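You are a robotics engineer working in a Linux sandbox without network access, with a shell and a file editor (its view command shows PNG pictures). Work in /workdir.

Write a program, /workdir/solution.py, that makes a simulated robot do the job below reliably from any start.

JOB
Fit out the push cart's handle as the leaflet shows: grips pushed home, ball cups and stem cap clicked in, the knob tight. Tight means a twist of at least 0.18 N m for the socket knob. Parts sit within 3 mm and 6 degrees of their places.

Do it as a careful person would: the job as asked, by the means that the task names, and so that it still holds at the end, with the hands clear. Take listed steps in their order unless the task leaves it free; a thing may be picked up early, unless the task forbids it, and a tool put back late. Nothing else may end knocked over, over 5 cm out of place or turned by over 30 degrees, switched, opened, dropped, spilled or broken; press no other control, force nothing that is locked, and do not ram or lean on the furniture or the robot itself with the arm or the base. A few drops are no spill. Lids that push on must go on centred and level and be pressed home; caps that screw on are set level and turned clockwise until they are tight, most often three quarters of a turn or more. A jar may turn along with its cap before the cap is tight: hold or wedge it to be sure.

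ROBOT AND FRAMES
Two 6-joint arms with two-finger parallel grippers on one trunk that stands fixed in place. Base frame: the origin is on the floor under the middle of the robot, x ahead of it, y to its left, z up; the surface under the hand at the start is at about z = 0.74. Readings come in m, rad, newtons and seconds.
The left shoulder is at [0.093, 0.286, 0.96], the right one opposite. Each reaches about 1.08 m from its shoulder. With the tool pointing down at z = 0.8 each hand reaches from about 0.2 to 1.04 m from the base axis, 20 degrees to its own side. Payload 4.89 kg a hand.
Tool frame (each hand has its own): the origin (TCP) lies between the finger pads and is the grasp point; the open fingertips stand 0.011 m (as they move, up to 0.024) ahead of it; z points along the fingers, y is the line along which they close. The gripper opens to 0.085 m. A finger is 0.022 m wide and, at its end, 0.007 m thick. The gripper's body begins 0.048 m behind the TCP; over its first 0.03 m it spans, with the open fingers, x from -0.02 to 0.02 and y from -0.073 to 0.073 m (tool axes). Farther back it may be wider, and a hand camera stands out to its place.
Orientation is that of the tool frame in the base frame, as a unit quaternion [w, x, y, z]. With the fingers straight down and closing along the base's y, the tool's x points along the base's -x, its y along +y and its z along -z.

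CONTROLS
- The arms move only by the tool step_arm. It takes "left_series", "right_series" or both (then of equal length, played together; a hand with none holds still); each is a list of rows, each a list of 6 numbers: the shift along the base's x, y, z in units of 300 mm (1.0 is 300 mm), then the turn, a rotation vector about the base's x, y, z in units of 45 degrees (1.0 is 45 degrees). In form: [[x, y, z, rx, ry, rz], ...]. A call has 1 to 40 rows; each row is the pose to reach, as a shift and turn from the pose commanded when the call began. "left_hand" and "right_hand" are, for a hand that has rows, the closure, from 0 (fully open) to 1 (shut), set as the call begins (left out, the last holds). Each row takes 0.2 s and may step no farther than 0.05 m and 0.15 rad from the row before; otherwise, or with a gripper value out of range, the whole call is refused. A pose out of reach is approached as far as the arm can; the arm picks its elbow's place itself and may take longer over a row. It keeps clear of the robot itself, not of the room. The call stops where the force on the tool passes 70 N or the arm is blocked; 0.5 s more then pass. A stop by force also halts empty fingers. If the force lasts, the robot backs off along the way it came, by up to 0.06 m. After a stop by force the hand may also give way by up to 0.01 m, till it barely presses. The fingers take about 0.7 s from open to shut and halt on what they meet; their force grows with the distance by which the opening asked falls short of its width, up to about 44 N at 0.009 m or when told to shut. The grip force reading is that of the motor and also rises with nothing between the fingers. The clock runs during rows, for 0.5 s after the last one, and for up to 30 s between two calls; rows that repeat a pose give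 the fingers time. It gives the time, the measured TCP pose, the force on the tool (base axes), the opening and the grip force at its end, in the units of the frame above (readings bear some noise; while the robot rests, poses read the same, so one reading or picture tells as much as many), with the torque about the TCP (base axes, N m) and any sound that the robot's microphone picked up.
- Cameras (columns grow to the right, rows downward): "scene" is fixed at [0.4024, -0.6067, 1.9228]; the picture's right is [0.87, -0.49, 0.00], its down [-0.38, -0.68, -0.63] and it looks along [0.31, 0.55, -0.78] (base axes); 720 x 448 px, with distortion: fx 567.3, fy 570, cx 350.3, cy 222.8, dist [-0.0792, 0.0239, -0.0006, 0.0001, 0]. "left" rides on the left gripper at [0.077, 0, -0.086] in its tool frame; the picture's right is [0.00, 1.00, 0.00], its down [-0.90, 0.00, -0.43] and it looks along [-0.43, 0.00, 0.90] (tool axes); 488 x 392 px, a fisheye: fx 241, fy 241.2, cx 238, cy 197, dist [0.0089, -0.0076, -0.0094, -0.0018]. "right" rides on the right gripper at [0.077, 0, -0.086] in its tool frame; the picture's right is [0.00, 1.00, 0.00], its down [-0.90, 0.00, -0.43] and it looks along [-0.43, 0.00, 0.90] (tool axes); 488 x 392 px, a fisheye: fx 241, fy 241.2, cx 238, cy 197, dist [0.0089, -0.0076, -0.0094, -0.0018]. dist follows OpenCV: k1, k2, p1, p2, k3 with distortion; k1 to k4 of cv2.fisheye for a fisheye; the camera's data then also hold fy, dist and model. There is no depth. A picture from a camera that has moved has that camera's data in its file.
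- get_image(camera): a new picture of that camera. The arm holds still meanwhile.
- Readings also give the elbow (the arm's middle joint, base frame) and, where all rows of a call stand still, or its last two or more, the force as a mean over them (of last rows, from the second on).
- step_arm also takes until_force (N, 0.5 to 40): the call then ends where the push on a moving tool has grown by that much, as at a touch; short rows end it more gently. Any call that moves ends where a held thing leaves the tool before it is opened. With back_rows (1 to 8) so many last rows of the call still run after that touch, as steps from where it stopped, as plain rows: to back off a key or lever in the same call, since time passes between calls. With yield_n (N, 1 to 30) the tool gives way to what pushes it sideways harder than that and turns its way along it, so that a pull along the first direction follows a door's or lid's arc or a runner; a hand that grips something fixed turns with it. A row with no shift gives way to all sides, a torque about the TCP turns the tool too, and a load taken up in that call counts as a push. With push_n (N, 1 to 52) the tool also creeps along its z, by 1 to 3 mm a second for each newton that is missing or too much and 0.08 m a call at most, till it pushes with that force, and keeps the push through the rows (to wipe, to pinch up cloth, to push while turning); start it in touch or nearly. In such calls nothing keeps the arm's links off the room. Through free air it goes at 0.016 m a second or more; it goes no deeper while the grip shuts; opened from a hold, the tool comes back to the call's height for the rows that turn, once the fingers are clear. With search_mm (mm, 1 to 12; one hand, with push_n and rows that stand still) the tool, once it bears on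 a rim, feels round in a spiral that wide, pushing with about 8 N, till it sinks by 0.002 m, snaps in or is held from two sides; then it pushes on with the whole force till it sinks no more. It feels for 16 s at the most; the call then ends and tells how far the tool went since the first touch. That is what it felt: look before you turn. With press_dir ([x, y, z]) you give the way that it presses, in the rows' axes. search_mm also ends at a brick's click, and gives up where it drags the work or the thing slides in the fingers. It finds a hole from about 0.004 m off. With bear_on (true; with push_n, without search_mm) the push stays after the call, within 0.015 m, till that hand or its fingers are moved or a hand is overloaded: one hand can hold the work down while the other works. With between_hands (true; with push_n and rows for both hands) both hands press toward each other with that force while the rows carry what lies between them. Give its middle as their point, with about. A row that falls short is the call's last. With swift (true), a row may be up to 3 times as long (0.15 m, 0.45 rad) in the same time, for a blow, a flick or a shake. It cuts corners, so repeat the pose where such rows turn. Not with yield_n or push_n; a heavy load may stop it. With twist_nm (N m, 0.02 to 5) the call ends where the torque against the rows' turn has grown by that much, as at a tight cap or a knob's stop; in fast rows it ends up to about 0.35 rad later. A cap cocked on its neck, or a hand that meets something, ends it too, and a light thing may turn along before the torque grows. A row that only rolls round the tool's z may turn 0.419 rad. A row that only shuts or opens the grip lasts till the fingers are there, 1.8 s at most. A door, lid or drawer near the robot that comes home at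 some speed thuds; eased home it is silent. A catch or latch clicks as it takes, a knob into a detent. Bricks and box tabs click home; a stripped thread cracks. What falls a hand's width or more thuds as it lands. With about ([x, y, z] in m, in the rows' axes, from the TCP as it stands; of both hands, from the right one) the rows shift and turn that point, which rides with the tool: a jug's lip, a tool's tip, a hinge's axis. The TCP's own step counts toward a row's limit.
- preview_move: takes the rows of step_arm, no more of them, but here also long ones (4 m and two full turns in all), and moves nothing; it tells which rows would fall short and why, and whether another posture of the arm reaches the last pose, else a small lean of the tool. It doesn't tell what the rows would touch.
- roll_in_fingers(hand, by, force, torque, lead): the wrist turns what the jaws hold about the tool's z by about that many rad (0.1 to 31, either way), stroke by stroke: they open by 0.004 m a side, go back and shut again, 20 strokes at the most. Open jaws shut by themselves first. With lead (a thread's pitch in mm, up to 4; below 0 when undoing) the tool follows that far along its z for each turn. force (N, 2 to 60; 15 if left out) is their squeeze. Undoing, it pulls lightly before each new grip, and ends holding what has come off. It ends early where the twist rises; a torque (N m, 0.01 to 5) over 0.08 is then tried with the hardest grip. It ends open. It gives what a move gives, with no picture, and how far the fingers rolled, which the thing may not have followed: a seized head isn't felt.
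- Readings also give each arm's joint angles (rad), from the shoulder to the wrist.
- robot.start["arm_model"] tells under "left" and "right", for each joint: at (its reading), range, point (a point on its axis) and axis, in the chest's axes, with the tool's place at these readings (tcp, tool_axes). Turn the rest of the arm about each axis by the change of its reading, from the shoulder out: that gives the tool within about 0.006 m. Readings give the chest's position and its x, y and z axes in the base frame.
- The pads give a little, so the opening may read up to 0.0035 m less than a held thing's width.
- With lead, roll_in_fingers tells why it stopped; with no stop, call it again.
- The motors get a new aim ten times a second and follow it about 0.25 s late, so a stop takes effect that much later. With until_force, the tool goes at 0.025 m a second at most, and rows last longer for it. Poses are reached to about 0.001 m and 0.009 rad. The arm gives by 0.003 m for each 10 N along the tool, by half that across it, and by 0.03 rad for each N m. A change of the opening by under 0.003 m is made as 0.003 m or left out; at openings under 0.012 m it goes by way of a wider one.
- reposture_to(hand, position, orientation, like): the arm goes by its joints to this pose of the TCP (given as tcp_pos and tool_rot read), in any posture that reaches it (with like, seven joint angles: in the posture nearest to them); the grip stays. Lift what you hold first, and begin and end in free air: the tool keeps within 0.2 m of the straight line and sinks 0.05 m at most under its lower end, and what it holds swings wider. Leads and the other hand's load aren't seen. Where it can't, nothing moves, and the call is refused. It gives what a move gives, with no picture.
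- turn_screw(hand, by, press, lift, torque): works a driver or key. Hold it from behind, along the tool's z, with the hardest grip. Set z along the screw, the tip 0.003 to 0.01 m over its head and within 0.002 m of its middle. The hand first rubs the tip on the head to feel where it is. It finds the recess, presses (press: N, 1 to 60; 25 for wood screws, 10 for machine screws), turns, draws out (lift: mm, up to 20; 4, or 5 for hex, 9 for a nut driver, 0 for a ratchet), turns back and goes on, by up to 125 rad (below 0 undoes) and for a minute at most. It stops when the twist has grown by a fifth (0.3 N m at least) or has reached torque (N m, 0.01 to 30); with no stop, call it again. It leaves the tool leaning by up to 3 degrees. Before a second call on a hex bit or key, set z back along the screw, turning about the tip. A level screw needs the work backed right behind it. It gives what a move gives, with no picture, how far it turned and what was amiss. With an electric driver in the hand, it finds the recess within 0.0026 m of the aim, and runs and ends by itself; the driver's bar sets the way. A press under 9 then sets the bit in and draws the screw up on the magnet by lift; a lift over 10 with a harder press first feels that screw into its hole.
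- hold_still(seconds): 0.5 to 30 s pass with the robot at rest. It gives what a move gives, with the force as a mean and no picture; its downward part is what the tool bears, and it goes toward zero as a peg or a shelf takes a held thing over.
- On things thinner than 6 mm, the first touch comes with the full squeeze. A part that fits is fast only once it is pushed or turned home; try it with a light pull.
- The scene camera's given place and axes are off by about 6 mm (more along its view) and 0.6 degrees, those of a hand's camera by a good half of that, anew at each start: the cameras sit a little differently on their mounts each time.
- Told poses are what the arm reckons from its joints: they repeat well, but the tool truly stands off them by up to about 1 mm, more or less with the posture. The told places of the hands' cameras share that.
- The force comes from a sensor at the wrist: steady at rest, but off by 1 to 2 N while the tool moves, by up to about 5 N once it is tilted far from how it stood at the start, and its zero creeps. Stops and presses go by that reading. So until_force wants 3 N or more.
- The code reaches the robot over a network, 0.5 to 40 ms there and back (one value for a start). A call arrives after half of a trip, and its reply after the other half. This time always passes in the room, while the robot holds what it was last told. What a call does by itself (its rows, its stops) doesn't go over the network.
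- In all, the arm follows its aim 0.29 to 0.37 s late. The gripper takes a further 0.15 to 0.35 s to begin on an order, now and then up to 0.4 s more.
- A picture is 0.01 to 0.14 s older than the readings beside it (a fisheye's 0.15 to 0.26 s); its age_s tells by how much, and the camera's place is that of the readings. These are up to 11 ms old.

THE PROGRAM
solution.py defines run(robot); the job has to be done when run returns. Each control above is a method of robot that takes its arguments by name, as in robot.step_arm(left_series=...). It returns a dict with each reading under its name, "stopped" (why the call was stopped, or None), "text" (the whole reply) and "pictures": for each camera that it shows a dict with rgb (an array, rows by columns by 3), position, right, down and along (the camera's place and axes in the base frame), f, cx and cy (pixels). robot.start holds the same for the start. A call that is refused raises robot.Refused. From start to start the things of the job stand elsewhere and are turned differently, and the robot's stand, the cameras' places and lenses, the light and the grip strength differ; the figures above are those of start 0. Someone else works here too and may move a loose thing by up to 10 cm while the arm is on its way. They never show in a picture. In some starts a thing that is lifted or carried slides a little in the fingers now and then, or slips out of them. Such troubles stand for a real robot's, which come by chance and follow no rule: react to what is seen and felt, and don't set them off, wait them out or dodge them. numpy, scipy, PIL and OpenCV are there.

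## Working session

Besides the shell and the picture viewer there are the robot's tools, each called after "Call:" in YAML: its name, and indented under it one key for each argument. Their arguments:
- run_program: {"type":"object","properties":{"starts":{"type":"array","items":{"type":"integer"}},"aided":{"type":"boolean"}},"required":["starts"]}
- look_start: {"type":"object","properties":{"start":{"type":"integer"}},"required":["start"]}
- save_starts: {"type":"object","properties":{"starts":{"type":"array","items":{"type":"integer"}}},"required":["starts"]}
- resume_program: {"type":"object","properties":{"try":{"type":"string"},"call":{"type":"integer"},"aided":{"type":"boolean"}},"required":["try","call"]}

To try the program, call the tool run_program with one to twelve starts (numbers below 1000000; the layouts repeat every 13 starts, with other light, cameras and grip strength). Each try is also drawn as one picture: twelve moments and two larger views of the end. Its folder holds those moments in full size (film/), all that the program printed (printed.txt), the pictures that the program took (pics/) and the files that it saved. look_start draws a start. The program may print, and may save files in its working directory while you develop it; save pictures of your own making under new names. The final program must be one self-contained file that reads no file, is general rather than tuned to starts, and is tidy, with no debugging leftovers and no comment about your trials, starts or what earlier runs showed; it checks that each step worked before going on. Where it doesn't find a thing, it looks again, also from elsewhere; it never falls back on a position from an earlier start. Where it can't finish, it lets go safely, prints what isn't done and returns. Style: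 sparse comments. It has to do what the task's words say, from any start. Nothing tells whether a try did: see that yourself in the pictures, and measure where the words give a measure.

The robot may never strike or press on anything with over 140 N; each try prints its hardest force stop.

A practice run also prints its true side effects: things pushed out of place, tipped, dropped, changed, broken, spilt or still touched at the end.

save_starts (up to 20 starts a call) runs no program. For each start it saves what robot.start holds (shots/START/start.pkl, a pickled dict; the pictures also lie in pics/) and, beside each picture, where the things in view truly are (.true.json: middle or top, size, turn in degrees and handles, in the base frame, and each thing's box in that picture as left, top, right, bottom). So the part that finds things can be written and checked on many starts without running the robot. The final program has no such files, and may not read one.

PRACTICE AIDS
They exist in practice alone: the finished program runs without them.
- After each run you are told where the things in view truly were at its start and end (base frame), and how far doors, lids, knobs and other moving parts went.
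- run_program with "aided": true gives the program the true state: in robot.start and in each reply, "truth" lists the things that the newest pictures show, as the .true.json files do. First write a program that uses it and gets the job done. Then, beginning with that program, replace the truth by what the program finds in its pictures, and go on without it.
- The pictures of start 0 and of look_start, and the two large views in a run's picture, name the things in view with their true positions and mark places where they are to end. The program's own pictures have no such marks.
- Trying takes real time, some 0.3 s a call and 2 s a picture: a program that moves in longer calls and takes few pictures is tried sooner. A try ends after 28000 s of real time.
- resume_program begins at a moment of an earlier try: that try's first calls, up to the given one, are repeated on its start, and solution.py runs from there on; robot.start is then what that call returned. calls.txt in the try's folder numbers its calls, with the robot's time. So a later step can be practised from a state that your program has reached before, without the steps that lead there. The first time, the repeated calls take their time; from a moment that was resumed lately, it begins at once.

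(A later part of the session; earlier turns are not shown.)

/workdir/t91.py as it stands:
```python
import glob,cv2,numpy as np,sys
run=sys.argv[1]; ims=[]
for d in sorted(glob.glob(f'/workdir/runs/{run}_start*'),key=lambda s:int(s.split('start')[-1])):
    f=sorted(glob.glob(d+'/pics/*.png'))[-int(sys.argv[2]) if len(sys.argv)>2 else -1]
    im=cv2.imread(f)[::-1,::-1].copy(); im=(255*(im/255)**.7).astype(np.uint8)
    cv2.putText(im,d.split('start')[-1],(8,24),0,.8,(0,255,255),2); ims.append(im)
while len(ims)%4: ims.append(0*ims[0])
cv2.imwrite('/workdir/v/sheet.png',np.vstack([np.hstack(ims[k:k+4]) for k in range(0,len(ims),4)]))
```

Call:
run_program:
  starts: [130,131,132,133,134,135,136,137,138,139,140,141]

```text
start 130: the program ran to its end; ended at 954 s after 457 calls; force stops 0; side effects: none; picture: runs/042_start130/film.png
truly, at the start (base frame, m): foam grip middle [0.72, 0.267, 0.756], turned -89.0 degrees; foam grip middle [0.665, 0.103, 0.756], turned -57.0 degrees; golf ball middle [0.942, 0.435, 0.77], turned -86.0 degrees; golf ball middle [0.946, 0.377, 0.77], turned -86.0 degrees; golf ball middle [0.95, 0.319, 0.77], turned -86.0 degrees; golf tee middle [0.938, -0.14, 0.772], turned -65.0 degrees; golf tee middle [0.954, -0.172, 0.772], turned -65.0 degrees; score pencil middle [0.982, -0.237, 0.789], turned -65.0 degrees; club brush middle [0.919, -0.102, 0.793], turned -65.0 degrees; console lid middle [0.772, 0.462, 0.752], turned -93.0 degrees; drink holder middle [0.67, 0.393, 0.768], turned -78.0 degrees; umbrella socket middle [0.838, -0.156, 0.758], turned -116.0 degrees; umbrella tube middle [0.746, -0.277, 0.795], turned -98.0 degrees; stem cap middle [0.658, 0.238, 0.747], turned -56.0 degrees; ball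 cup middle [0.908, 0.513, 0.751], turned -106.0 degrees; ball cup middle [0.844, 0.469, 0.751], turned -81.0 degrees
truly, at the end (base frame, m): foam grip middle [0.753, 0.196, 0.791], turned -90.0 degrees; foam grip middle [0.753, -0.016, 0.791], turned 90.0 degrees; golf ball middle [0.809, 0.09, 0.817], turned -146.0 degrees; golf ball middle [0.809, 0.03, 0.817], turned -86.0 degrees; golf ball middle [0.809, 0.15, 0.817], turned -131.0 degrees; golf tee middle [0.868, 0.078, 0.795], turned -113.0 degrees; golf tee middle [0.869, 0.051, 0.795], turned 24.0 degrees; golf tee middle [0.869, 0.021, 0.795], turned 24.0 degrees; score pencil middle [0.869, -0.006, 0.812], turned -53.0 degrees; club brush middle [0.805, -0.006, 0.816], turned -5.0 degrees; console lid middle [0.866, 0.145, 0.795], turned 91.0 degrees; drink holder middle [0.855, 0.251, 0.77], turned -90.0 degrees; umbrella socket middle [0.854, -0.071, 0.808], turned -93.0 degrees; umbrella tube middle [0.853, -0.095, 0.857], turned -88.0 degrees; stem cap middle [0.755, 0.09, 0.817], turned -69.0 degrees; ball cup middle [0.809, 0.03, 0.791], turned -136.0 degrees
The handle is fitted out.

start 131: the program ran to its end; ended at 970 s after 475 calls; force stops 0; side effects: none; picture: runs/042_start131/film.png
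truly, at the start (base frame, m): foam grip middle [0.685, 0.16, 0.756], turned -99.0 degrees; foam grip middle [0.664, -0.038, 0.756], turned -60.0 degrees; golf ball middle [0.92, 0.521, 0.77], turned -89.0 degrees; golf ball middle [0.921, 0.463, 0.77], turned -89.0 degrees; golf ball middle [0.922, 0.405, 0.77], turned -89.0 degrees; golf tee middle [0.984, -0.223, 0.772], turned -114.0 degrees; golf tee middle [0.969, -0.256, 0.772], turned -114.0 degrees; golf tee middle [0.954, -0.289, 0.772], turned -114.0 degrees; score pencil middle [0.939, -0.321, 0.789], turned -114.0 degrees; club brush middle [1.0, -0.184, 0.793], turned -114.0 degrees; console lid middle [0.772, 0.395, 0.752], turned -89.0 degrees; drink holder middle [0.657, 0.427, 0.768], turned -89.0 degrees; umbrella socket middle [0.86, -0.166, 0.758], turned -111.0 degrees; umbrella tube middle [0.774, -0.138, 0.795], turned -87.0 degrees; stem cap middle [0.657, 0.261, 0.747], turned -83.0 degrees; ball cup middle [0.77, 0.492, 0.751], turned -54.0 degrees
truly, at the end (base frame, m): foam grip middle [0.753, 0.196, 0.791], turned 90.0 degrees; foam grip middle [0.753, -0.016, 0.791], turned -90.0 degrees; golf ball middle [0.809, 0.09, 0.817], turned -149.0 degrees; golf ball middle [0.809, 0.03, 0.817], turned -179.0 degrees; golf ball middle [0.809, 0.15, 0.817], turned -148.0 degrees; golf tee middle [0.87, 0.078, 0.795], turned -99.0 degrees; golf tee middle [0.87, 0.05, 0.795], turned -69.0 degrees; golf tee middle [0.869, 0.022, 0.795], turned 37.0 degrees; score pencil middle [0.869, -0.006, 0.812], turned -99.0 degrees; club brush middle [0.805, -0.006, 0.816], turned -54.0 degrees; console lid middle [0.866, 0.145, 0.795], turned 90.0 degrees; drink holder middle [0.855, 0.251, 0.77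], turned -90.0 degrees; umbrella socket middle [0.855, -0.07, 0.808], turned -91.0 degrees; umbrella tube middle [0.854, -0.094, 0.857], turned -89.0 degrees; stem cap middle [0.755, 0.09, 0.817], turned -91.0 degrees; ball cup middle [0.809, 0.03, 0.791], turned -88.0 degrees
The handle is fitted out.

start 132: the program ran to its end; ended at 945 s after 477 calls; force stops 0; side effects: none; picture: runs/042_start132/film.png
truly, at the start (base frame, m): foam grip middle [0.659, 0.149, 0.756], turned -90.0 degrees; foam grip middle [0.701, -0.045, 0.756], turned -68.0 degrees; golf ball middle [1.005, 0.506, 0.77], turned -124.0 degrees; golf ball middle [0.972, 0.459, 0.77], turned -124.0 degrees; golf ball middle [0.939, 0.411, 0.77], turned -124.0 degrees; golf tee middle [0.913, -0.153, 0.772], turned -87.0 degrees; golf tee middle [0.915, -0.189, 0.772], turned -87.0 degrees; golf tee middle [0.916, -0.225, 0.772], turned -87.0 degrees; score pencil middle [0.917, -0.261, 0.789], turned -87.0 degrees; club brush middle [0.909, -0.111, 0.793], turned -87.0 degrees; console lid middle [0.709, 0.476, 0.752], turned -74.0 degrees; drink holder middle [0.756, 0.323, 0.768], turned -65.0 degrees; umbrella socket middle [0.824, -0.211, 0.758], turned -75.0 degrees; umbrella tube middle [0.734, -0.228, 0.795], turned -70.0 degrees; stem cap middle [0.718, 0.22, 0.747], turned -65.0 degrees; ball cup middle [0.803, 0.51, 0.751], turned -120.0 degrees
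truly, at the end (base frame, m): foam grip middle [0.753, 0.196, 0.791], turned 90.0 degrees; foam grip middle [0.753, -0.016, 0.791], turned 90.0 degrees; golf ball middle [0.809, 0.09, 0.817], turned -155.0 degrees; golf ball middle [0.809, 0.03, 0.817], turned 175.0 degrees; golf ball middle [0.809, 0.15, 0.817], turned 175.0 degrees; golf tee middle [0.868, 0.077, 0.795], turned -101.0 degrees; golf tee middle [0.869, 0.049, 0.795], turned 14.0 degrees; golf tee middle [0.87, 0.023, 0.795], turned 33.0 degrees; score pencil middle [0.869, -0.006, 0.812], turned -72.0 degrees; club brush middle [0.806, -0.006, 0.816], turned -13.0 degrees; console lid middle [0.866, 0.144, 0.795], turned 90.0 degrees; drink holder middle [0.855, 0.251, 0.77], turned -90.0 degrees; umbrella socket middle [0.855, -0.07, 0.808], turned -90.0 degrees; umbrella tube middle [0.855, -0.094, 0.857], turned -55.0 degrees; stem cap middle [0.755, 0.09, 0.817], turned -82.0 degrees; ball cup middle [0.809, 0.03, 0.791], turned -150.0 degrees
The handle is fitted out.

start 133: the program ran to its end; ended at 876 s after 456 calls; force stops 0; side effects: none; picture: runs/042_start133/film.png
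truly, at the start (base frame, m): foam grip middle [0.669, 0.115, 0.756], turned -87.0 degrees; foam grip middle [0.646, -0.015, 0.756], turned -102.0 degrees; golf ball middle [0.99, 0.457, 0.77], turned -63.0 degrees; golf ball middle [1.016, 0.405, 0.77], turned -63.0 degrees; golf ball middle [1.043, 0.354, 0.77], turned -63.0 degrees; golf tee middle [0.919, -0.135, 0.772], turned -96.0 degrees; golf tee middle [0.916, -0.17, 0.772], turned -96.0 degrees; golf tee middle [0.912, -0.206, 0.772], turned -96.0 degrees; score pencil middle [0.907, -0.241, 0.789], turned -96.0 degrees; club brush middle [0.922, -0.092, 0.793], turned -96.0 degrees; console lid middle [0.778, 0.43, 0.752], turned -89.0 degrees; drink holder middle [0.671, 0.421, 0.768], turned -105.0 degrees; umbrella socket middle [0.75, -0.198, 0.758], turned -109.0 degrees; umbrella tube middle [0.637, -0.245, 0.795], turned -93.0 degrees; stem cap middle [0.667, 0.202, 0.747], turned -99.0 degrees; ball cup middle [0.854, 0.522, 0.751], turned -105.0 degrees
truly, at the end (base frame, m): foam grip middle [0.753, 0.196, 0.791], turned 90.0 degrees; foam grip middle [0.753, -0.016, 0.791], turned -90.0 degrees; golf ball middle [0.809, 0.09, 0.817], turned -63.0 degrees; golf ball middle [0.809, 0.03, 0.817], turned -77.0 degrees; golf ball middle [0.809, 0.15, 0.817], turned -106.0 degrees; golf tee middle [0.869, 0.077, 0.795], turned -111.0 degrees; golf tee middle [0.869, 0.049, 0.795], turned -67.0 degrees; golf tee middle [0.869, 0.021, 0.795], turned 24.0 degrees; score pencil middle [0.869, -0.006, 0.812], turned -81.0 degrees; club brush middle [0.805, -0.006, 0.816], turned -21.0 degrees; console lid middle [0.866, 0.145, 0.795], turned 90.0 degrees; drink holder middle [0.855, 0.251,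 0.77], turned -90.0 degrees; umbrella socket middle [0.855, -0.071, 0.808], turned -90.0 degrees; umbrella tube middle [0.855, -0.094, 0.857], turned -77.0 degrees; stem cap middle [0.755, 0.09, 0.817], turned -103.0 degrees; ball cup middle [0.809, 0.03, 0.791], turned -149.0 degrees
The handle is fitted out.

start 134: the program ran to its end; ended at 905 s after 450 calls; force stops 0; side effects: none; picture: runs/042_start134/film.png
truly, at the start (base frame, m): foam grip middle [0.69, 0.152, 0.756], turned -102.0 degrees; foam grip middle [0.678, 0.016, 0.756], turned -70.0 degrees; golf ball middle [0.964, 0.406, 0.77], turned -93.0 degrees; golf ball middle [0.961, 0.348, 0.77], turned -93.0 degrees; golf ball middle [0.957, 0.29, 0.77], turned -93.0 degrees; golf tee middle [0.93, -0.172, 0.772], turned -104.0 degrees; golf tee middle [0.921, -0.207, 0.772], turned -104.0 degrees; golf tee middle [0.913, -0.242, 0.772], turned -104.0 degrees; score pencil middle [0.903, -0.276, 0.789], turned -103.0 degrees; club brush middle [0.938, -0.13, 0.793], turned -103.0 degrees; console lid middle [0.775, 0.419, 0.752], turned -92.0 degrees; drink holder middle [0.68, 0.426, 0.768], turned -92.0 degrees; umbrella socket middle [0.805, -0.159, 0.758], turned -80.0 degrees; umbrella tube middle [0.751, -0.26, 0.795], turned -61.0 degrees; stem cap middle [0.735, 0.31, 0.747], turned -73.0 degrees; ball cup middle [0.758, 0.532, 0.751], turned -92.0 degrees
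truly, at the end (base frame, m): foam grip middle [0.753, -0.016, 0.791], turned -90.0 degrees; foam grip middle [0.753, 0.196, 0.791], turned -90.0 degrees; golf ball middle [0.809, 0.09, 0.817], turned -153.0 degrees; golf ball middle [0.809, 0.03, 0.817], turned 177.0 degrees; golf ball middle [0.809, 0.15, 0.817], turned -135.0 degrees; golf tee middle [0.87, 0.078, 0.795], turned -103.0 degrees; golf tee middle [0.869, 0.049, 0.795], turned -59.0 degrees; golf tee middle [0.869, 0.022, 0.795], turned -87.0 degrees; score pencil middle [0.869, -0.006, 0.812], turned -90.0 degrees; club brush middle [0.805, -0.006, 0.816], turned -28.0 degrees; console lid middle [0.866, 0.145, 0.795], turned 90.0 degrees; drink holder middle [0.855, 0.251, 0.77], turned -90.0 degrees; umbrella socket middle [0.856, -0.071, 0.808], turned -90.0 degrees; umbrella tube middle [0.855, -0.094, 0.857], turned -45.0 degrees; stem cap middle [0.755, 0.09, 0.817], turned -89.0 degrees; ball cup middle [0.809, 0.03, 0.791], turned -121.0 degrees
The handle is fitted out.

start 135: the program ran to its end; ended at 857 s after 446 calls; force stops 0; side effects: none; picture: runs/042_start135/film.png
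truly, at the start (base frame, m): foam grip middle [0.79, 0.268, 0.756], turned -81.0 degrees; foam grip middle [0.663, 0.036, 0.756], turned -119.0 degrees; golf ball middle [0.915, 0.417, 0.77], turned -90.0 degrees; golf ball middle [0.915, 0.359, 0.77], turned -90.0 degrees; golf ball middle [0.915, 0.301, 0.77], turned -90.0 degrees; golf tee middle [0.988, -0.104, 0.772], turned -118.0 degrees; golf tee middle [0.971, -0.136, 0.772], turned -118.0 degrees; golf tee middle [0.954, -0.167, 0.772], turned -118.0 degrees; score pencil middle [0.936, -0.198, 0.789], turned -118.0 degrees; club brush middle [1.007, -0.066, 0.793], turned -118.0 degrees; console lid middle [0.773, 0.442, 0.752], turned -99.0 degrees; drink holder middle [0.677, 0.441, 0.768], turned -104.0 degrees; umbrella socket middle [0.848, -0.191, 0.758], turned -73.0 degrees; umbrella tube middle [0.7, -0.279, 0.795], turned -84.0 degrees; stem cap middle [0.705, 0.303, 0.747], turned -123.0 degrees; ball cup middle [0.87, 0.492, 0.751], turned -61.0 degrees
truly, at the end (base frame, m): foam grip middle [0.753, 0.196, 0.791], turned -90.0 degrees; foam grip middle [0.753, -0.016, 0.791], turned -90.0 degrees; golf ball middle [0.809, 0.09, 0.817], turned -135.0 degrees; golf ball middle [0.809, 0.03, 0.817], turned 180.0 degrees; golf ball middle [0.809, 0.15, 0.817], turned -137.0 degrees; golf tee middle [0.869, 0.078, 0.795], turned -120.0 degrees; golf tee middle [0.869, 0.051, 0.795], turned -74.0 degrees; golf tee middle [0.869, 0.021, 0.795], turned -87.0 degrees; score pencil middle [0.869, -0.007, 0.812], turned -99.0 degrees; club brush middle [0.805, -0.007, 0.816], turned -74.0 degrees; console lid middle [0.866, 0.144, 0.795], turned 90.0 degrees; drink holder middle [0.856, 0.251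, 0.77], turned -90.0 degrees; umbrella socket middle [0.855, -0.071, 0.808], turned -90.0 degrees; umbrella tube middle [0.856, -0.095, 0.857], turned -69.0 degrees; stem cap middle [0.755, 0.09, 0.817], turned -138.0 degrees; ball cup middle [0.809, 0.03, 0.791], turned -90.0 degrees
The handle is fitted out.

start 136: the program ran to its end; ended at 972 s after 464 calls; force stops 0; side effects: none; picture: runs/042_start136/film.png
truly, at the start (base frame, m): foam grip middle [0.68, 0.146, 0.756], turned -105.0 degrees; foam grip middle [0.686, -0.011, 0.756], turned -103.0 degrees; golf ball middle [0.934, 0.48, 0.77], turned -70.0 degrees; golf ball middle [0.953, 0.425, 0.77], turned -70.0 degrees; golf ball middle [0.973, 0.37, 0.77], turned -70.0 degrees; golf tee middle [0.938, -0.192, 0.772], turned -97.0 degrees; golf tee middle [0.934, -0.228, 0.772], turned -97.0 degrees; golf tee middle [0.929, -0.264, 0.772], turned -97.0 degrees; score pencil middle [0.924, -0.299, 0.789], turned -97.0 degrees; club brush middle [0.942, -0.15, 0.793], turned -97.0 degrees; console lid middle [0.774, 0.444, 0.752], turned -101.0 degrees; drink holder middle [0.671, 0.444, 0.768], turned -89.0 degrees; umbrella socket middle [0.861, -0.228, 0.758], turned -90.0 degrees; umbrella tube middle [0.746, -0.197, 0.795], turned -127.0 degrees; stem cap middle [0.707, 0.24, 0.747], turned -91.0 degrees; ball cup middle [0.854, 0.509, 0.751], turned -106.0 degrees
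truly, at the end (base frame, m): foam grip middle [0.753, 0.196, 0.791], turned 90.0 degrees; foam grip middle [0.753, -0.016, 0.791], turned -90.0 degrees; golf ball middle [0.809, 0.09, 0.817], turned -40.0 degrees; golf ball middle [0.809, 0.03, 0.817], turned -85.0 degrees; golf ball middle [0.809, 0.15, 0.817], turned -114.0 degrees; golf tee middle [0.87, 0.078, 0.795], turned -113.0 degrees; golf tee middle [0.87, 0.05, 0.795], turned -88.0 degrees; golf tee middle [0.869, 0.021, 0.795], turned 22.0 degrees; score pencil middle [0.869, -0.006, 0.812], turned -98.0 degrees; club brush middle [0.805, -0.006, 0.816], turned -23.0 degrees; console lid middle [0.867, 0.144, 0.795], turned 90.0 degrees; drink holder middle [0.855, 0.251, 0.77], turned -90.0 degrees; umbrella socket middle [0.855, -0.071, 0.808], turned -90.0 degrees; umbrella tube middle [0.856, -0.094, 0.857], turned -120.0 degrees; stem cap middle [0.755, 0.09, 0.817], turned -106.0 degrees; ball cup middle [0.809, 0.03, 0.791], turned -136.0 degrees
The handle is fitted out.

start 137: the program ran to its end; ended at 932 s after 465 calls; force stops 0; side effects: none; picture: runs/042_start137/film.png
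truly, at the start (base frame, m): foam grip middle [0.64, 0.141, 0.756], turned -83.0 degrees; foam grip middle [0.695, -0.06, 0.756], turned -81.0 degrees; golf ball middle [0.932, 0.476, 0.77], turned -98.0 degrees; golf ball middle [0.923, 0.419, 0.77], turned -98.0 degrees; golf ball middle [0.914, 0.362, 0.77], turned -98.0 degrees; golf tee middle [0.932, -0.126, 0.772], turned -92.0 degrees; golf tee middle [0.931, -0.162, 0.772], turned -92.0 degrees; golf tee middle [0.929, -0.198, 0.772], turned -92.0 degrees; score pencil middle [0.927, -0.233, 0.789], turned -92.0 degrees; club brush middle [0.932, -0.084, 0.793], turned -92.0 degrees; console lid middle [0.76, 0.489, 0.752], turned -84.0 degrees; drink holder middle [0.765, 0.34, 0.768], turned -84.0 degrees; umbrella socket middle [0.852, -0.15, 0.758], turned -93.0 degrees; umbrella tube middle [0.756, -0.159, 0.795], turned -87.0 degrees; stem cap middle [0.657, 0.267, 0.747], turned -75.0 degrees; ball cup middle [0.835, 0.502, 0.751], turned -98.0 degrees
truly, at the end (base frame, m): foam grip middle [0.753, 0.196, 0.791], turned 90.0 degrees; foam grip middle [0.753, -0.016, 0.791], turned -90.0 degrees; golf ball middle [0.809, 0.09, 0.817], turned -144.0 degrees; golf ball middle [0.809, 0.03, 0.817], turned 173.0 degrees; golf ball middle [0.809, 0.15, 0.817], turned -143.0 degrees; golf tee middle [0.869, 0.078, 0.795], turned -107.0 degrees; golf tee middle [0.869, 0.05, 0.795], turned -78.0 degrees; golf tee middle [0.869, 0.023, 0.795], turned 28.0 degrees; score pencil middle [0.869, -0.007, 0.812], turned -54.0 degrees; club brush middle [0.805, -0.006, 0.816], turned -29.0 degrees; console lid middle [0.866, 0.145, 0.795], turned 90.0 degrees; drink holder middle [0.855, 0.251, 0.77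], turned -90.0 degrees; umbrella socket middle [0.855, -0.071, 0.808], turned -90.0 degrees; umbrella tube middle [0.855, -0.094, 0.857], turned -88.0 degrees; stem cap middle [0.755, 0.09, 0.817], turned -89.0 degrees; ball cup middle [0.809, 0.03, 0.791], turned -128.0 degrees
The handle is fitted out.

start 138: the program ran to its end; ended at 869 s after 442 calls; force stops 0; side effects: none; picture: runs/042_start138/film.png
truly, at the start (base frame, m): foam grip middle [0.797, 0.275, 0.756], turned -74.0 degrees; foam grip middle [0.681, 0.034, 0.756], turned -69.0 degrees; golf ball middle [0.911, 0.479, 0.77], turned -87.0 degrees; golf ball middle [0.915, 0.421, 0.77], turned -87.0 degrees; golf ball middle [0.918, 0.363, 0.77], turned -87.0 degrees; golf tee middle [0.923, -0.163, 0.772], turned -82.0 degrees; golf tee middle [0.928, -0.199, 0.772], turned -82.0 degrees; golf tee middle [0.933, -0.234, 0.772], turned -82.0 degrees; score pencil middle [0.937, -0.269, 0.789], turned -82.0 degrees; club brush middle [0.915, -0.121, 0.793], turned -82.0 degrees; console lid middle [0.781, 0.416, 0.752], turned -92.0 degrees; drink holder middle [0.673, 0.413, 0.768], turned -97.0 degrees; umbrella socket middle [0.821, -0.229, 0.758], turned -66.0 degrees; umbrella tube middle [0.694, -0.245, 0.795], turned -75.0 degrees; stem cap middle [0.689, 0.193, 0.747], turned -64.0 degrees; ball cup middle [0.807, 0.507, 0.751], turned -98.0 degrees
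truly, at the end (base frame, m): foam grip middle [0.753, 0.196, 0.791], turned -90.0 degrees; foam grip middle [0.753, -0.016, 0.791], turned 90.0 degrees; golf ball middle [0.809, 0.09, 0.817], turned -132.0 degrees; golf ball middle [0.809, 0.03, 0.817], turned -177.0 degrees; golf ball middle [0.809, 0.15, 0.817], turned -132.0 degrees; golf tee middle [0.869, 0.078, 0.795], turned -112.0 degrees; golf tee middle [0.869, 0.05, 0.795], turned 3.0 degrees; golf tee middle [0.869, 0.021, 0.795], turned 23.0 degrees; score pencil middle [0.869, -0.006, 0.812], turned -53.0 degrees; club brush middle [0.805, -0.006, 0.816], turned -16.0 degrees; console lid middle [0.866, 0.145, 0.795], turned 90.0 degrees; drink holder middle [0.855, 0.251, 0.77], turned -90.0 degrees; umbrella socket middle [0.855, -0.071, 0.808], turned -90.0 degrees; umbrella tube middle [0.855, -0.094, 0.857], turned -60.0 degrees; stem cap middle [0.755, 0.09, 0.817], turned -60.0 degrees; ball cup middle [0.809, 0.03, 0.791], turned -127.0 degrees
The handle is fitted out.

start 139: the program ran to its end; ended at 922 s after 469 calls; force stops 0; side effects: none; picture: runs/042_start139/film.png
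truly, at the start (base frame, m): foam grip middle [0.688, 0.171, 0.756], turned -97.0 degrees; foam grip middle [0.68, 0.021, 0.756], turned -64.0 degrees; golf ball middle [1.004, 0.427, 0.77], turned -127.0 degrees; golf ball middle [0.969, 0.38, 0.77], turned -127.0 degrees; golf ball middle [0.934, 0.334, 0.77], turned -127.0 degrees; golf tee middle [0.921, -0.202, 0.772], turned -87.0 degrees; golf tee middle [0.922, -0.238, 0.772], turned -87.0 degrees; golf tee middle [0.924, -0.274, 0.772], turned -87.0 degrees; score pencil middle [0.925, -0.309, 0.789], turned -87.0 degrees; club brush middle [0.917, -0.159, 0.793], turned -87.0 degrees; console lid middle [0.777, 0.407, 0.752], turned -100.0 degrees; drink holder middle [0.685, 0.402, 0.768], turned -90.0 degrees; umbrella socket middle [0.772, -0.133, 0.758], turned -73.0 degrees; umbrella tube middle [0.758, -0.295, 0.795], turned -112.0 degrees; stem cap middle [0.686, 0.304, 0.747], turned -60.0 degrees; ball cup middle [0.844, 0.507, 0.751], turned -83.0 degrees
truly, at the end (base frame, m): foam grip middle [0.753, -0.016, 0.791], turned -90.0 degrees; foam grip middle [0.753, 0.196, 0.791], turned -90.0 degrees; golf ball middle [0.809, 0.09, 0.817], turned -157.0 degrees; golf ball middle [0.809, 0.03, 0.817], turned 171.0 degrees; golf ball middle [0.809, 0.15, 0.817], turned -173.0 degrees; golf tee middle [0.87, 0.078, 0.795], turned -102.0 degrees; golf tee middle [0.869, 0.049, 0.795], turned 23.0 degrees; golf tee middle [0.869, 0.023, 0.795], turned 17.0 degrees; score pencil middle [0.869, -0.007, 0.812], turned -53.0 degrees; club brush middle [0.805, -0.006, 0.816], turned -12.0 degrees; console lid middle [0.866, 0.145, 0.795], turned 90.0 degrees; drink holder middle [0.855, 0.251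, 0.77], turned -90.0 degrees; umbrella socket middle [0.855, -0.071, 0.808], turned -90.0 degrees; umbrella tube middle [0.856, -0.095, 0.857], turned -97.0 degrees; stem cap middle [0.755, 0.09, 0.817], turned -120.0 degrees; ball cup middle [0.809, 0.03, 0.791], turned -144.0 degrees
The handle is fitted out.

start 140: the program ran to its end; ended at 1049 s after 496 calls; force stops 0; side effects: none; picture: runs/042_start140/film.png
truly, at the start (base frame, m): foam grip middle [0.694, 0.141, 0.756], turned -95.0 degrees; foam grip middle [0.674, -0.051, 0.756], turned -84.0 degrees; golf ball middle [1.001, 0.413, 0.77], turned -86.0 degrees; golf ball middle [1.006, 0.355, 0.77], turned -86.0 degrees; golf ball middle [1.01, 0.297, 0.77], turned -86.0 degrees; golf tee middle [0.945, -0.194, 0.772], turned -85.0 degrees; golf tee middle [0.948, -0.23, 0.772], turned -85.0 degrees; golf tee middle [0.952, -0.266, 0.772], turned -85.0 degrees; score pencil middle [0.954, -0.301, 0.789], turned -84.0 degrees; club brush middle [0.94, -0.152, 0.793], turned -84.0 degrees; console lid middle [0.729, 0.459, 0.752], turned -121.0 degrees; drink holder middle [0.738, 0.32, 0.768], turned -88.0 degrees; umbrella socket middle [0.846, -0.273, 0.758], turned -63.0 degrees; umbrella tube middle [0.758, -0.144, 0.795], turned -57.0 degrees; stem cap middle [0.655, 0.323, 0.747], turned -86.0 degrees; ball cup middle [0.928, 0.469, 0.751], turned -129.0 degrees
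truly, at the end (base frame, m): foam grip middle [0.753, -0.016, 0.791], turned -90.0 degrees; foam grip middle [0.753, 0.196, 0.791], turned 90.0 degrees; golf ball middle [0.809, 0.09, 0.817], turned -55.0 degrees; golf ball middle [0.809, 0.03, 0.817], turned -86.0 degrees; golf ball middle [0.809, 0.15, 0.817], turned -130.0 degrees; golf tee middle [0.87, 0.078, 0.795], turned -99.0 degrees; golf tee middle [0.87, 0.049, 0.795], turned -71.0 degrees; golf tee middle [0.869, 0.023, 0.795], turned 6.0 degrees; score pencil middle [0.869, -0.006, 0.812], turned -54.0 degrees; club brush middle [0.805, -0.006, 0.816], turned -13.0 degrees; console lid middle [0.866, 0.145, 0.795], turned 90.0 degrees; drink holder middle [0.856, 0.251, 0.77], turned -90.0 degrees; umbrella socket middle [0.854, -0.071, 0.808], turned -92.0 degrees; umbrella tube middle [0.853, -0.095, 0.857], turned -59.0 degrees; stem cap middle [0.755, 0.09, 0.817], turned -99.0 degrees; ball cup middle [0.809, 0.03, 0.791], turned -159.0 degrees
The handle is fitted out.

start 141: the program ran to its end; ended at 1012 s after 485 calls; force stops 0; side effects: none; picture: runs/042_start141/film.png
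truly, at the start (base frame, m): foam grip middle [0.676, 0.186, 0.756], turned -99.0 degrees; foam grip middle [0.667, -0.012, 0.756], turned -81.0 degrees; golf ball middle [0.948, 0.471, 0.77], turned -85.0 degrees; golf ball middle [0.953, 0.413, 0.77], turned -85.0 degrees; golf ball middle [0.958, 0.355, 0.77], turned -85.0 degrees; golf tee middle [0.943, -0.164, 0.772], turned -100.0 degrees; golf tee middle [0.937, -0.2, 0.772], turned -100.0 degrees; golf tee middle [0.931, -0.235, 0.772], turned -100.0 degrees; score pencil middle [0.924, -0.27, 0.789], turned -100.0 degrees; club brush middle [0.949, -0.122, 0.793], turned -100.0 degrees; console lid middle [0.737, 0.337, 0.752], turned -87.0 degrees; drink holder middle [0.673, 0.458, 0.768], turned -71.0 degrees; umbrella socket middle [0.8, -0.227, 0.758], turned -109.0 degrees; umbrella tube middle [0.721, -0.156, 0.795], turned -91.0 degrees; stem cap middle [0.676, 0.311, 0.747], turned -91.0 degrees; ball cup middle [0.85, 0.524, 0.751], turned -110.0 degrees
truly, at the end (base frame, m): foam grip middle [0.753, 0.196, 0.791], turned 90.0 degrees; foam grip middle [0.753, -0.016, 0.791], turned 90.0 degrees; golf ball middle [0.809, 0.09, 0.817], turned -160.0 degrees; golf ball middle [0.809, 0.03, 0.817], turned 169.0 degrees; golf ball middle [0.809, 0.15, 0.817], turned -130.0 degrees; golf tee middle [0.87, 0.078, 0.795], turned -99.0 degrees; golf tee middle [0.869, 0.051, 0.795], turned -70.0 degrees; golf tee middle [0.869, 0.023, 0.795], turned 19.0 degrees; score pencil middle [0.869, -0.007, 0.812], turned -83.0 degrees; club brush middle [0.805, -0.007, 0.816], turned -14.0 degrees; console lid middle [0.866, 0.145, 0.795], turned 90.0 degrees; drink holder middle [0.855, 0.251, 0.77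], turned -90.0 degrees; umbrella socket middle [0.855, -0.071, 0.808], turned -89.0 degrees; umbrella tube middle [0.855, -0.094, 0.857], turned -91.0 degrees; stem cap middle [0.755, 0.09, 0.817], turned -29.0 degrees; ball cup middle [0.809, 0.03, 0.791], turned -140.0 degrees
The handle is fitted out.
```

```bash
cd /workdir && python3 t91.py 042 2 && cat t97.py | head -40 && ls runs/042_start130 && cat runs/042_start130/printed.txt
```

```text
import pickle,glob,collections,os
C=collections.defaultdict(collections.Counter); odd=[]
for d in sorted(glob.glob('runs/0*_start*')):
    if not os.path.exists(d+'/views.pkl') or 'fitted out' not in open(d+'/printed.txt').read(): continue
    try: V=pickle.load(open(d+'/views.pkl','rb'))
    except Exception: continue
    T=V[-1].get('truth') or []
    if not any('tube' in t['name'] and t['centre'][2]>.85 for t in T): continue
    for t in T:
        k=t['name'].split()[-1]
        if k in('ball','grip'): continue
        C[k][t['tilt']]+=1
        if t['tilt']>=6: odd.append((d,k,t['tilt'],t['centre']))
for k in C: print(k,sorted(C[k].items()))
print(odd)
calls.txt
film
film.png
pics
printed.txt
solution.py
The handle is fitted out.
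```

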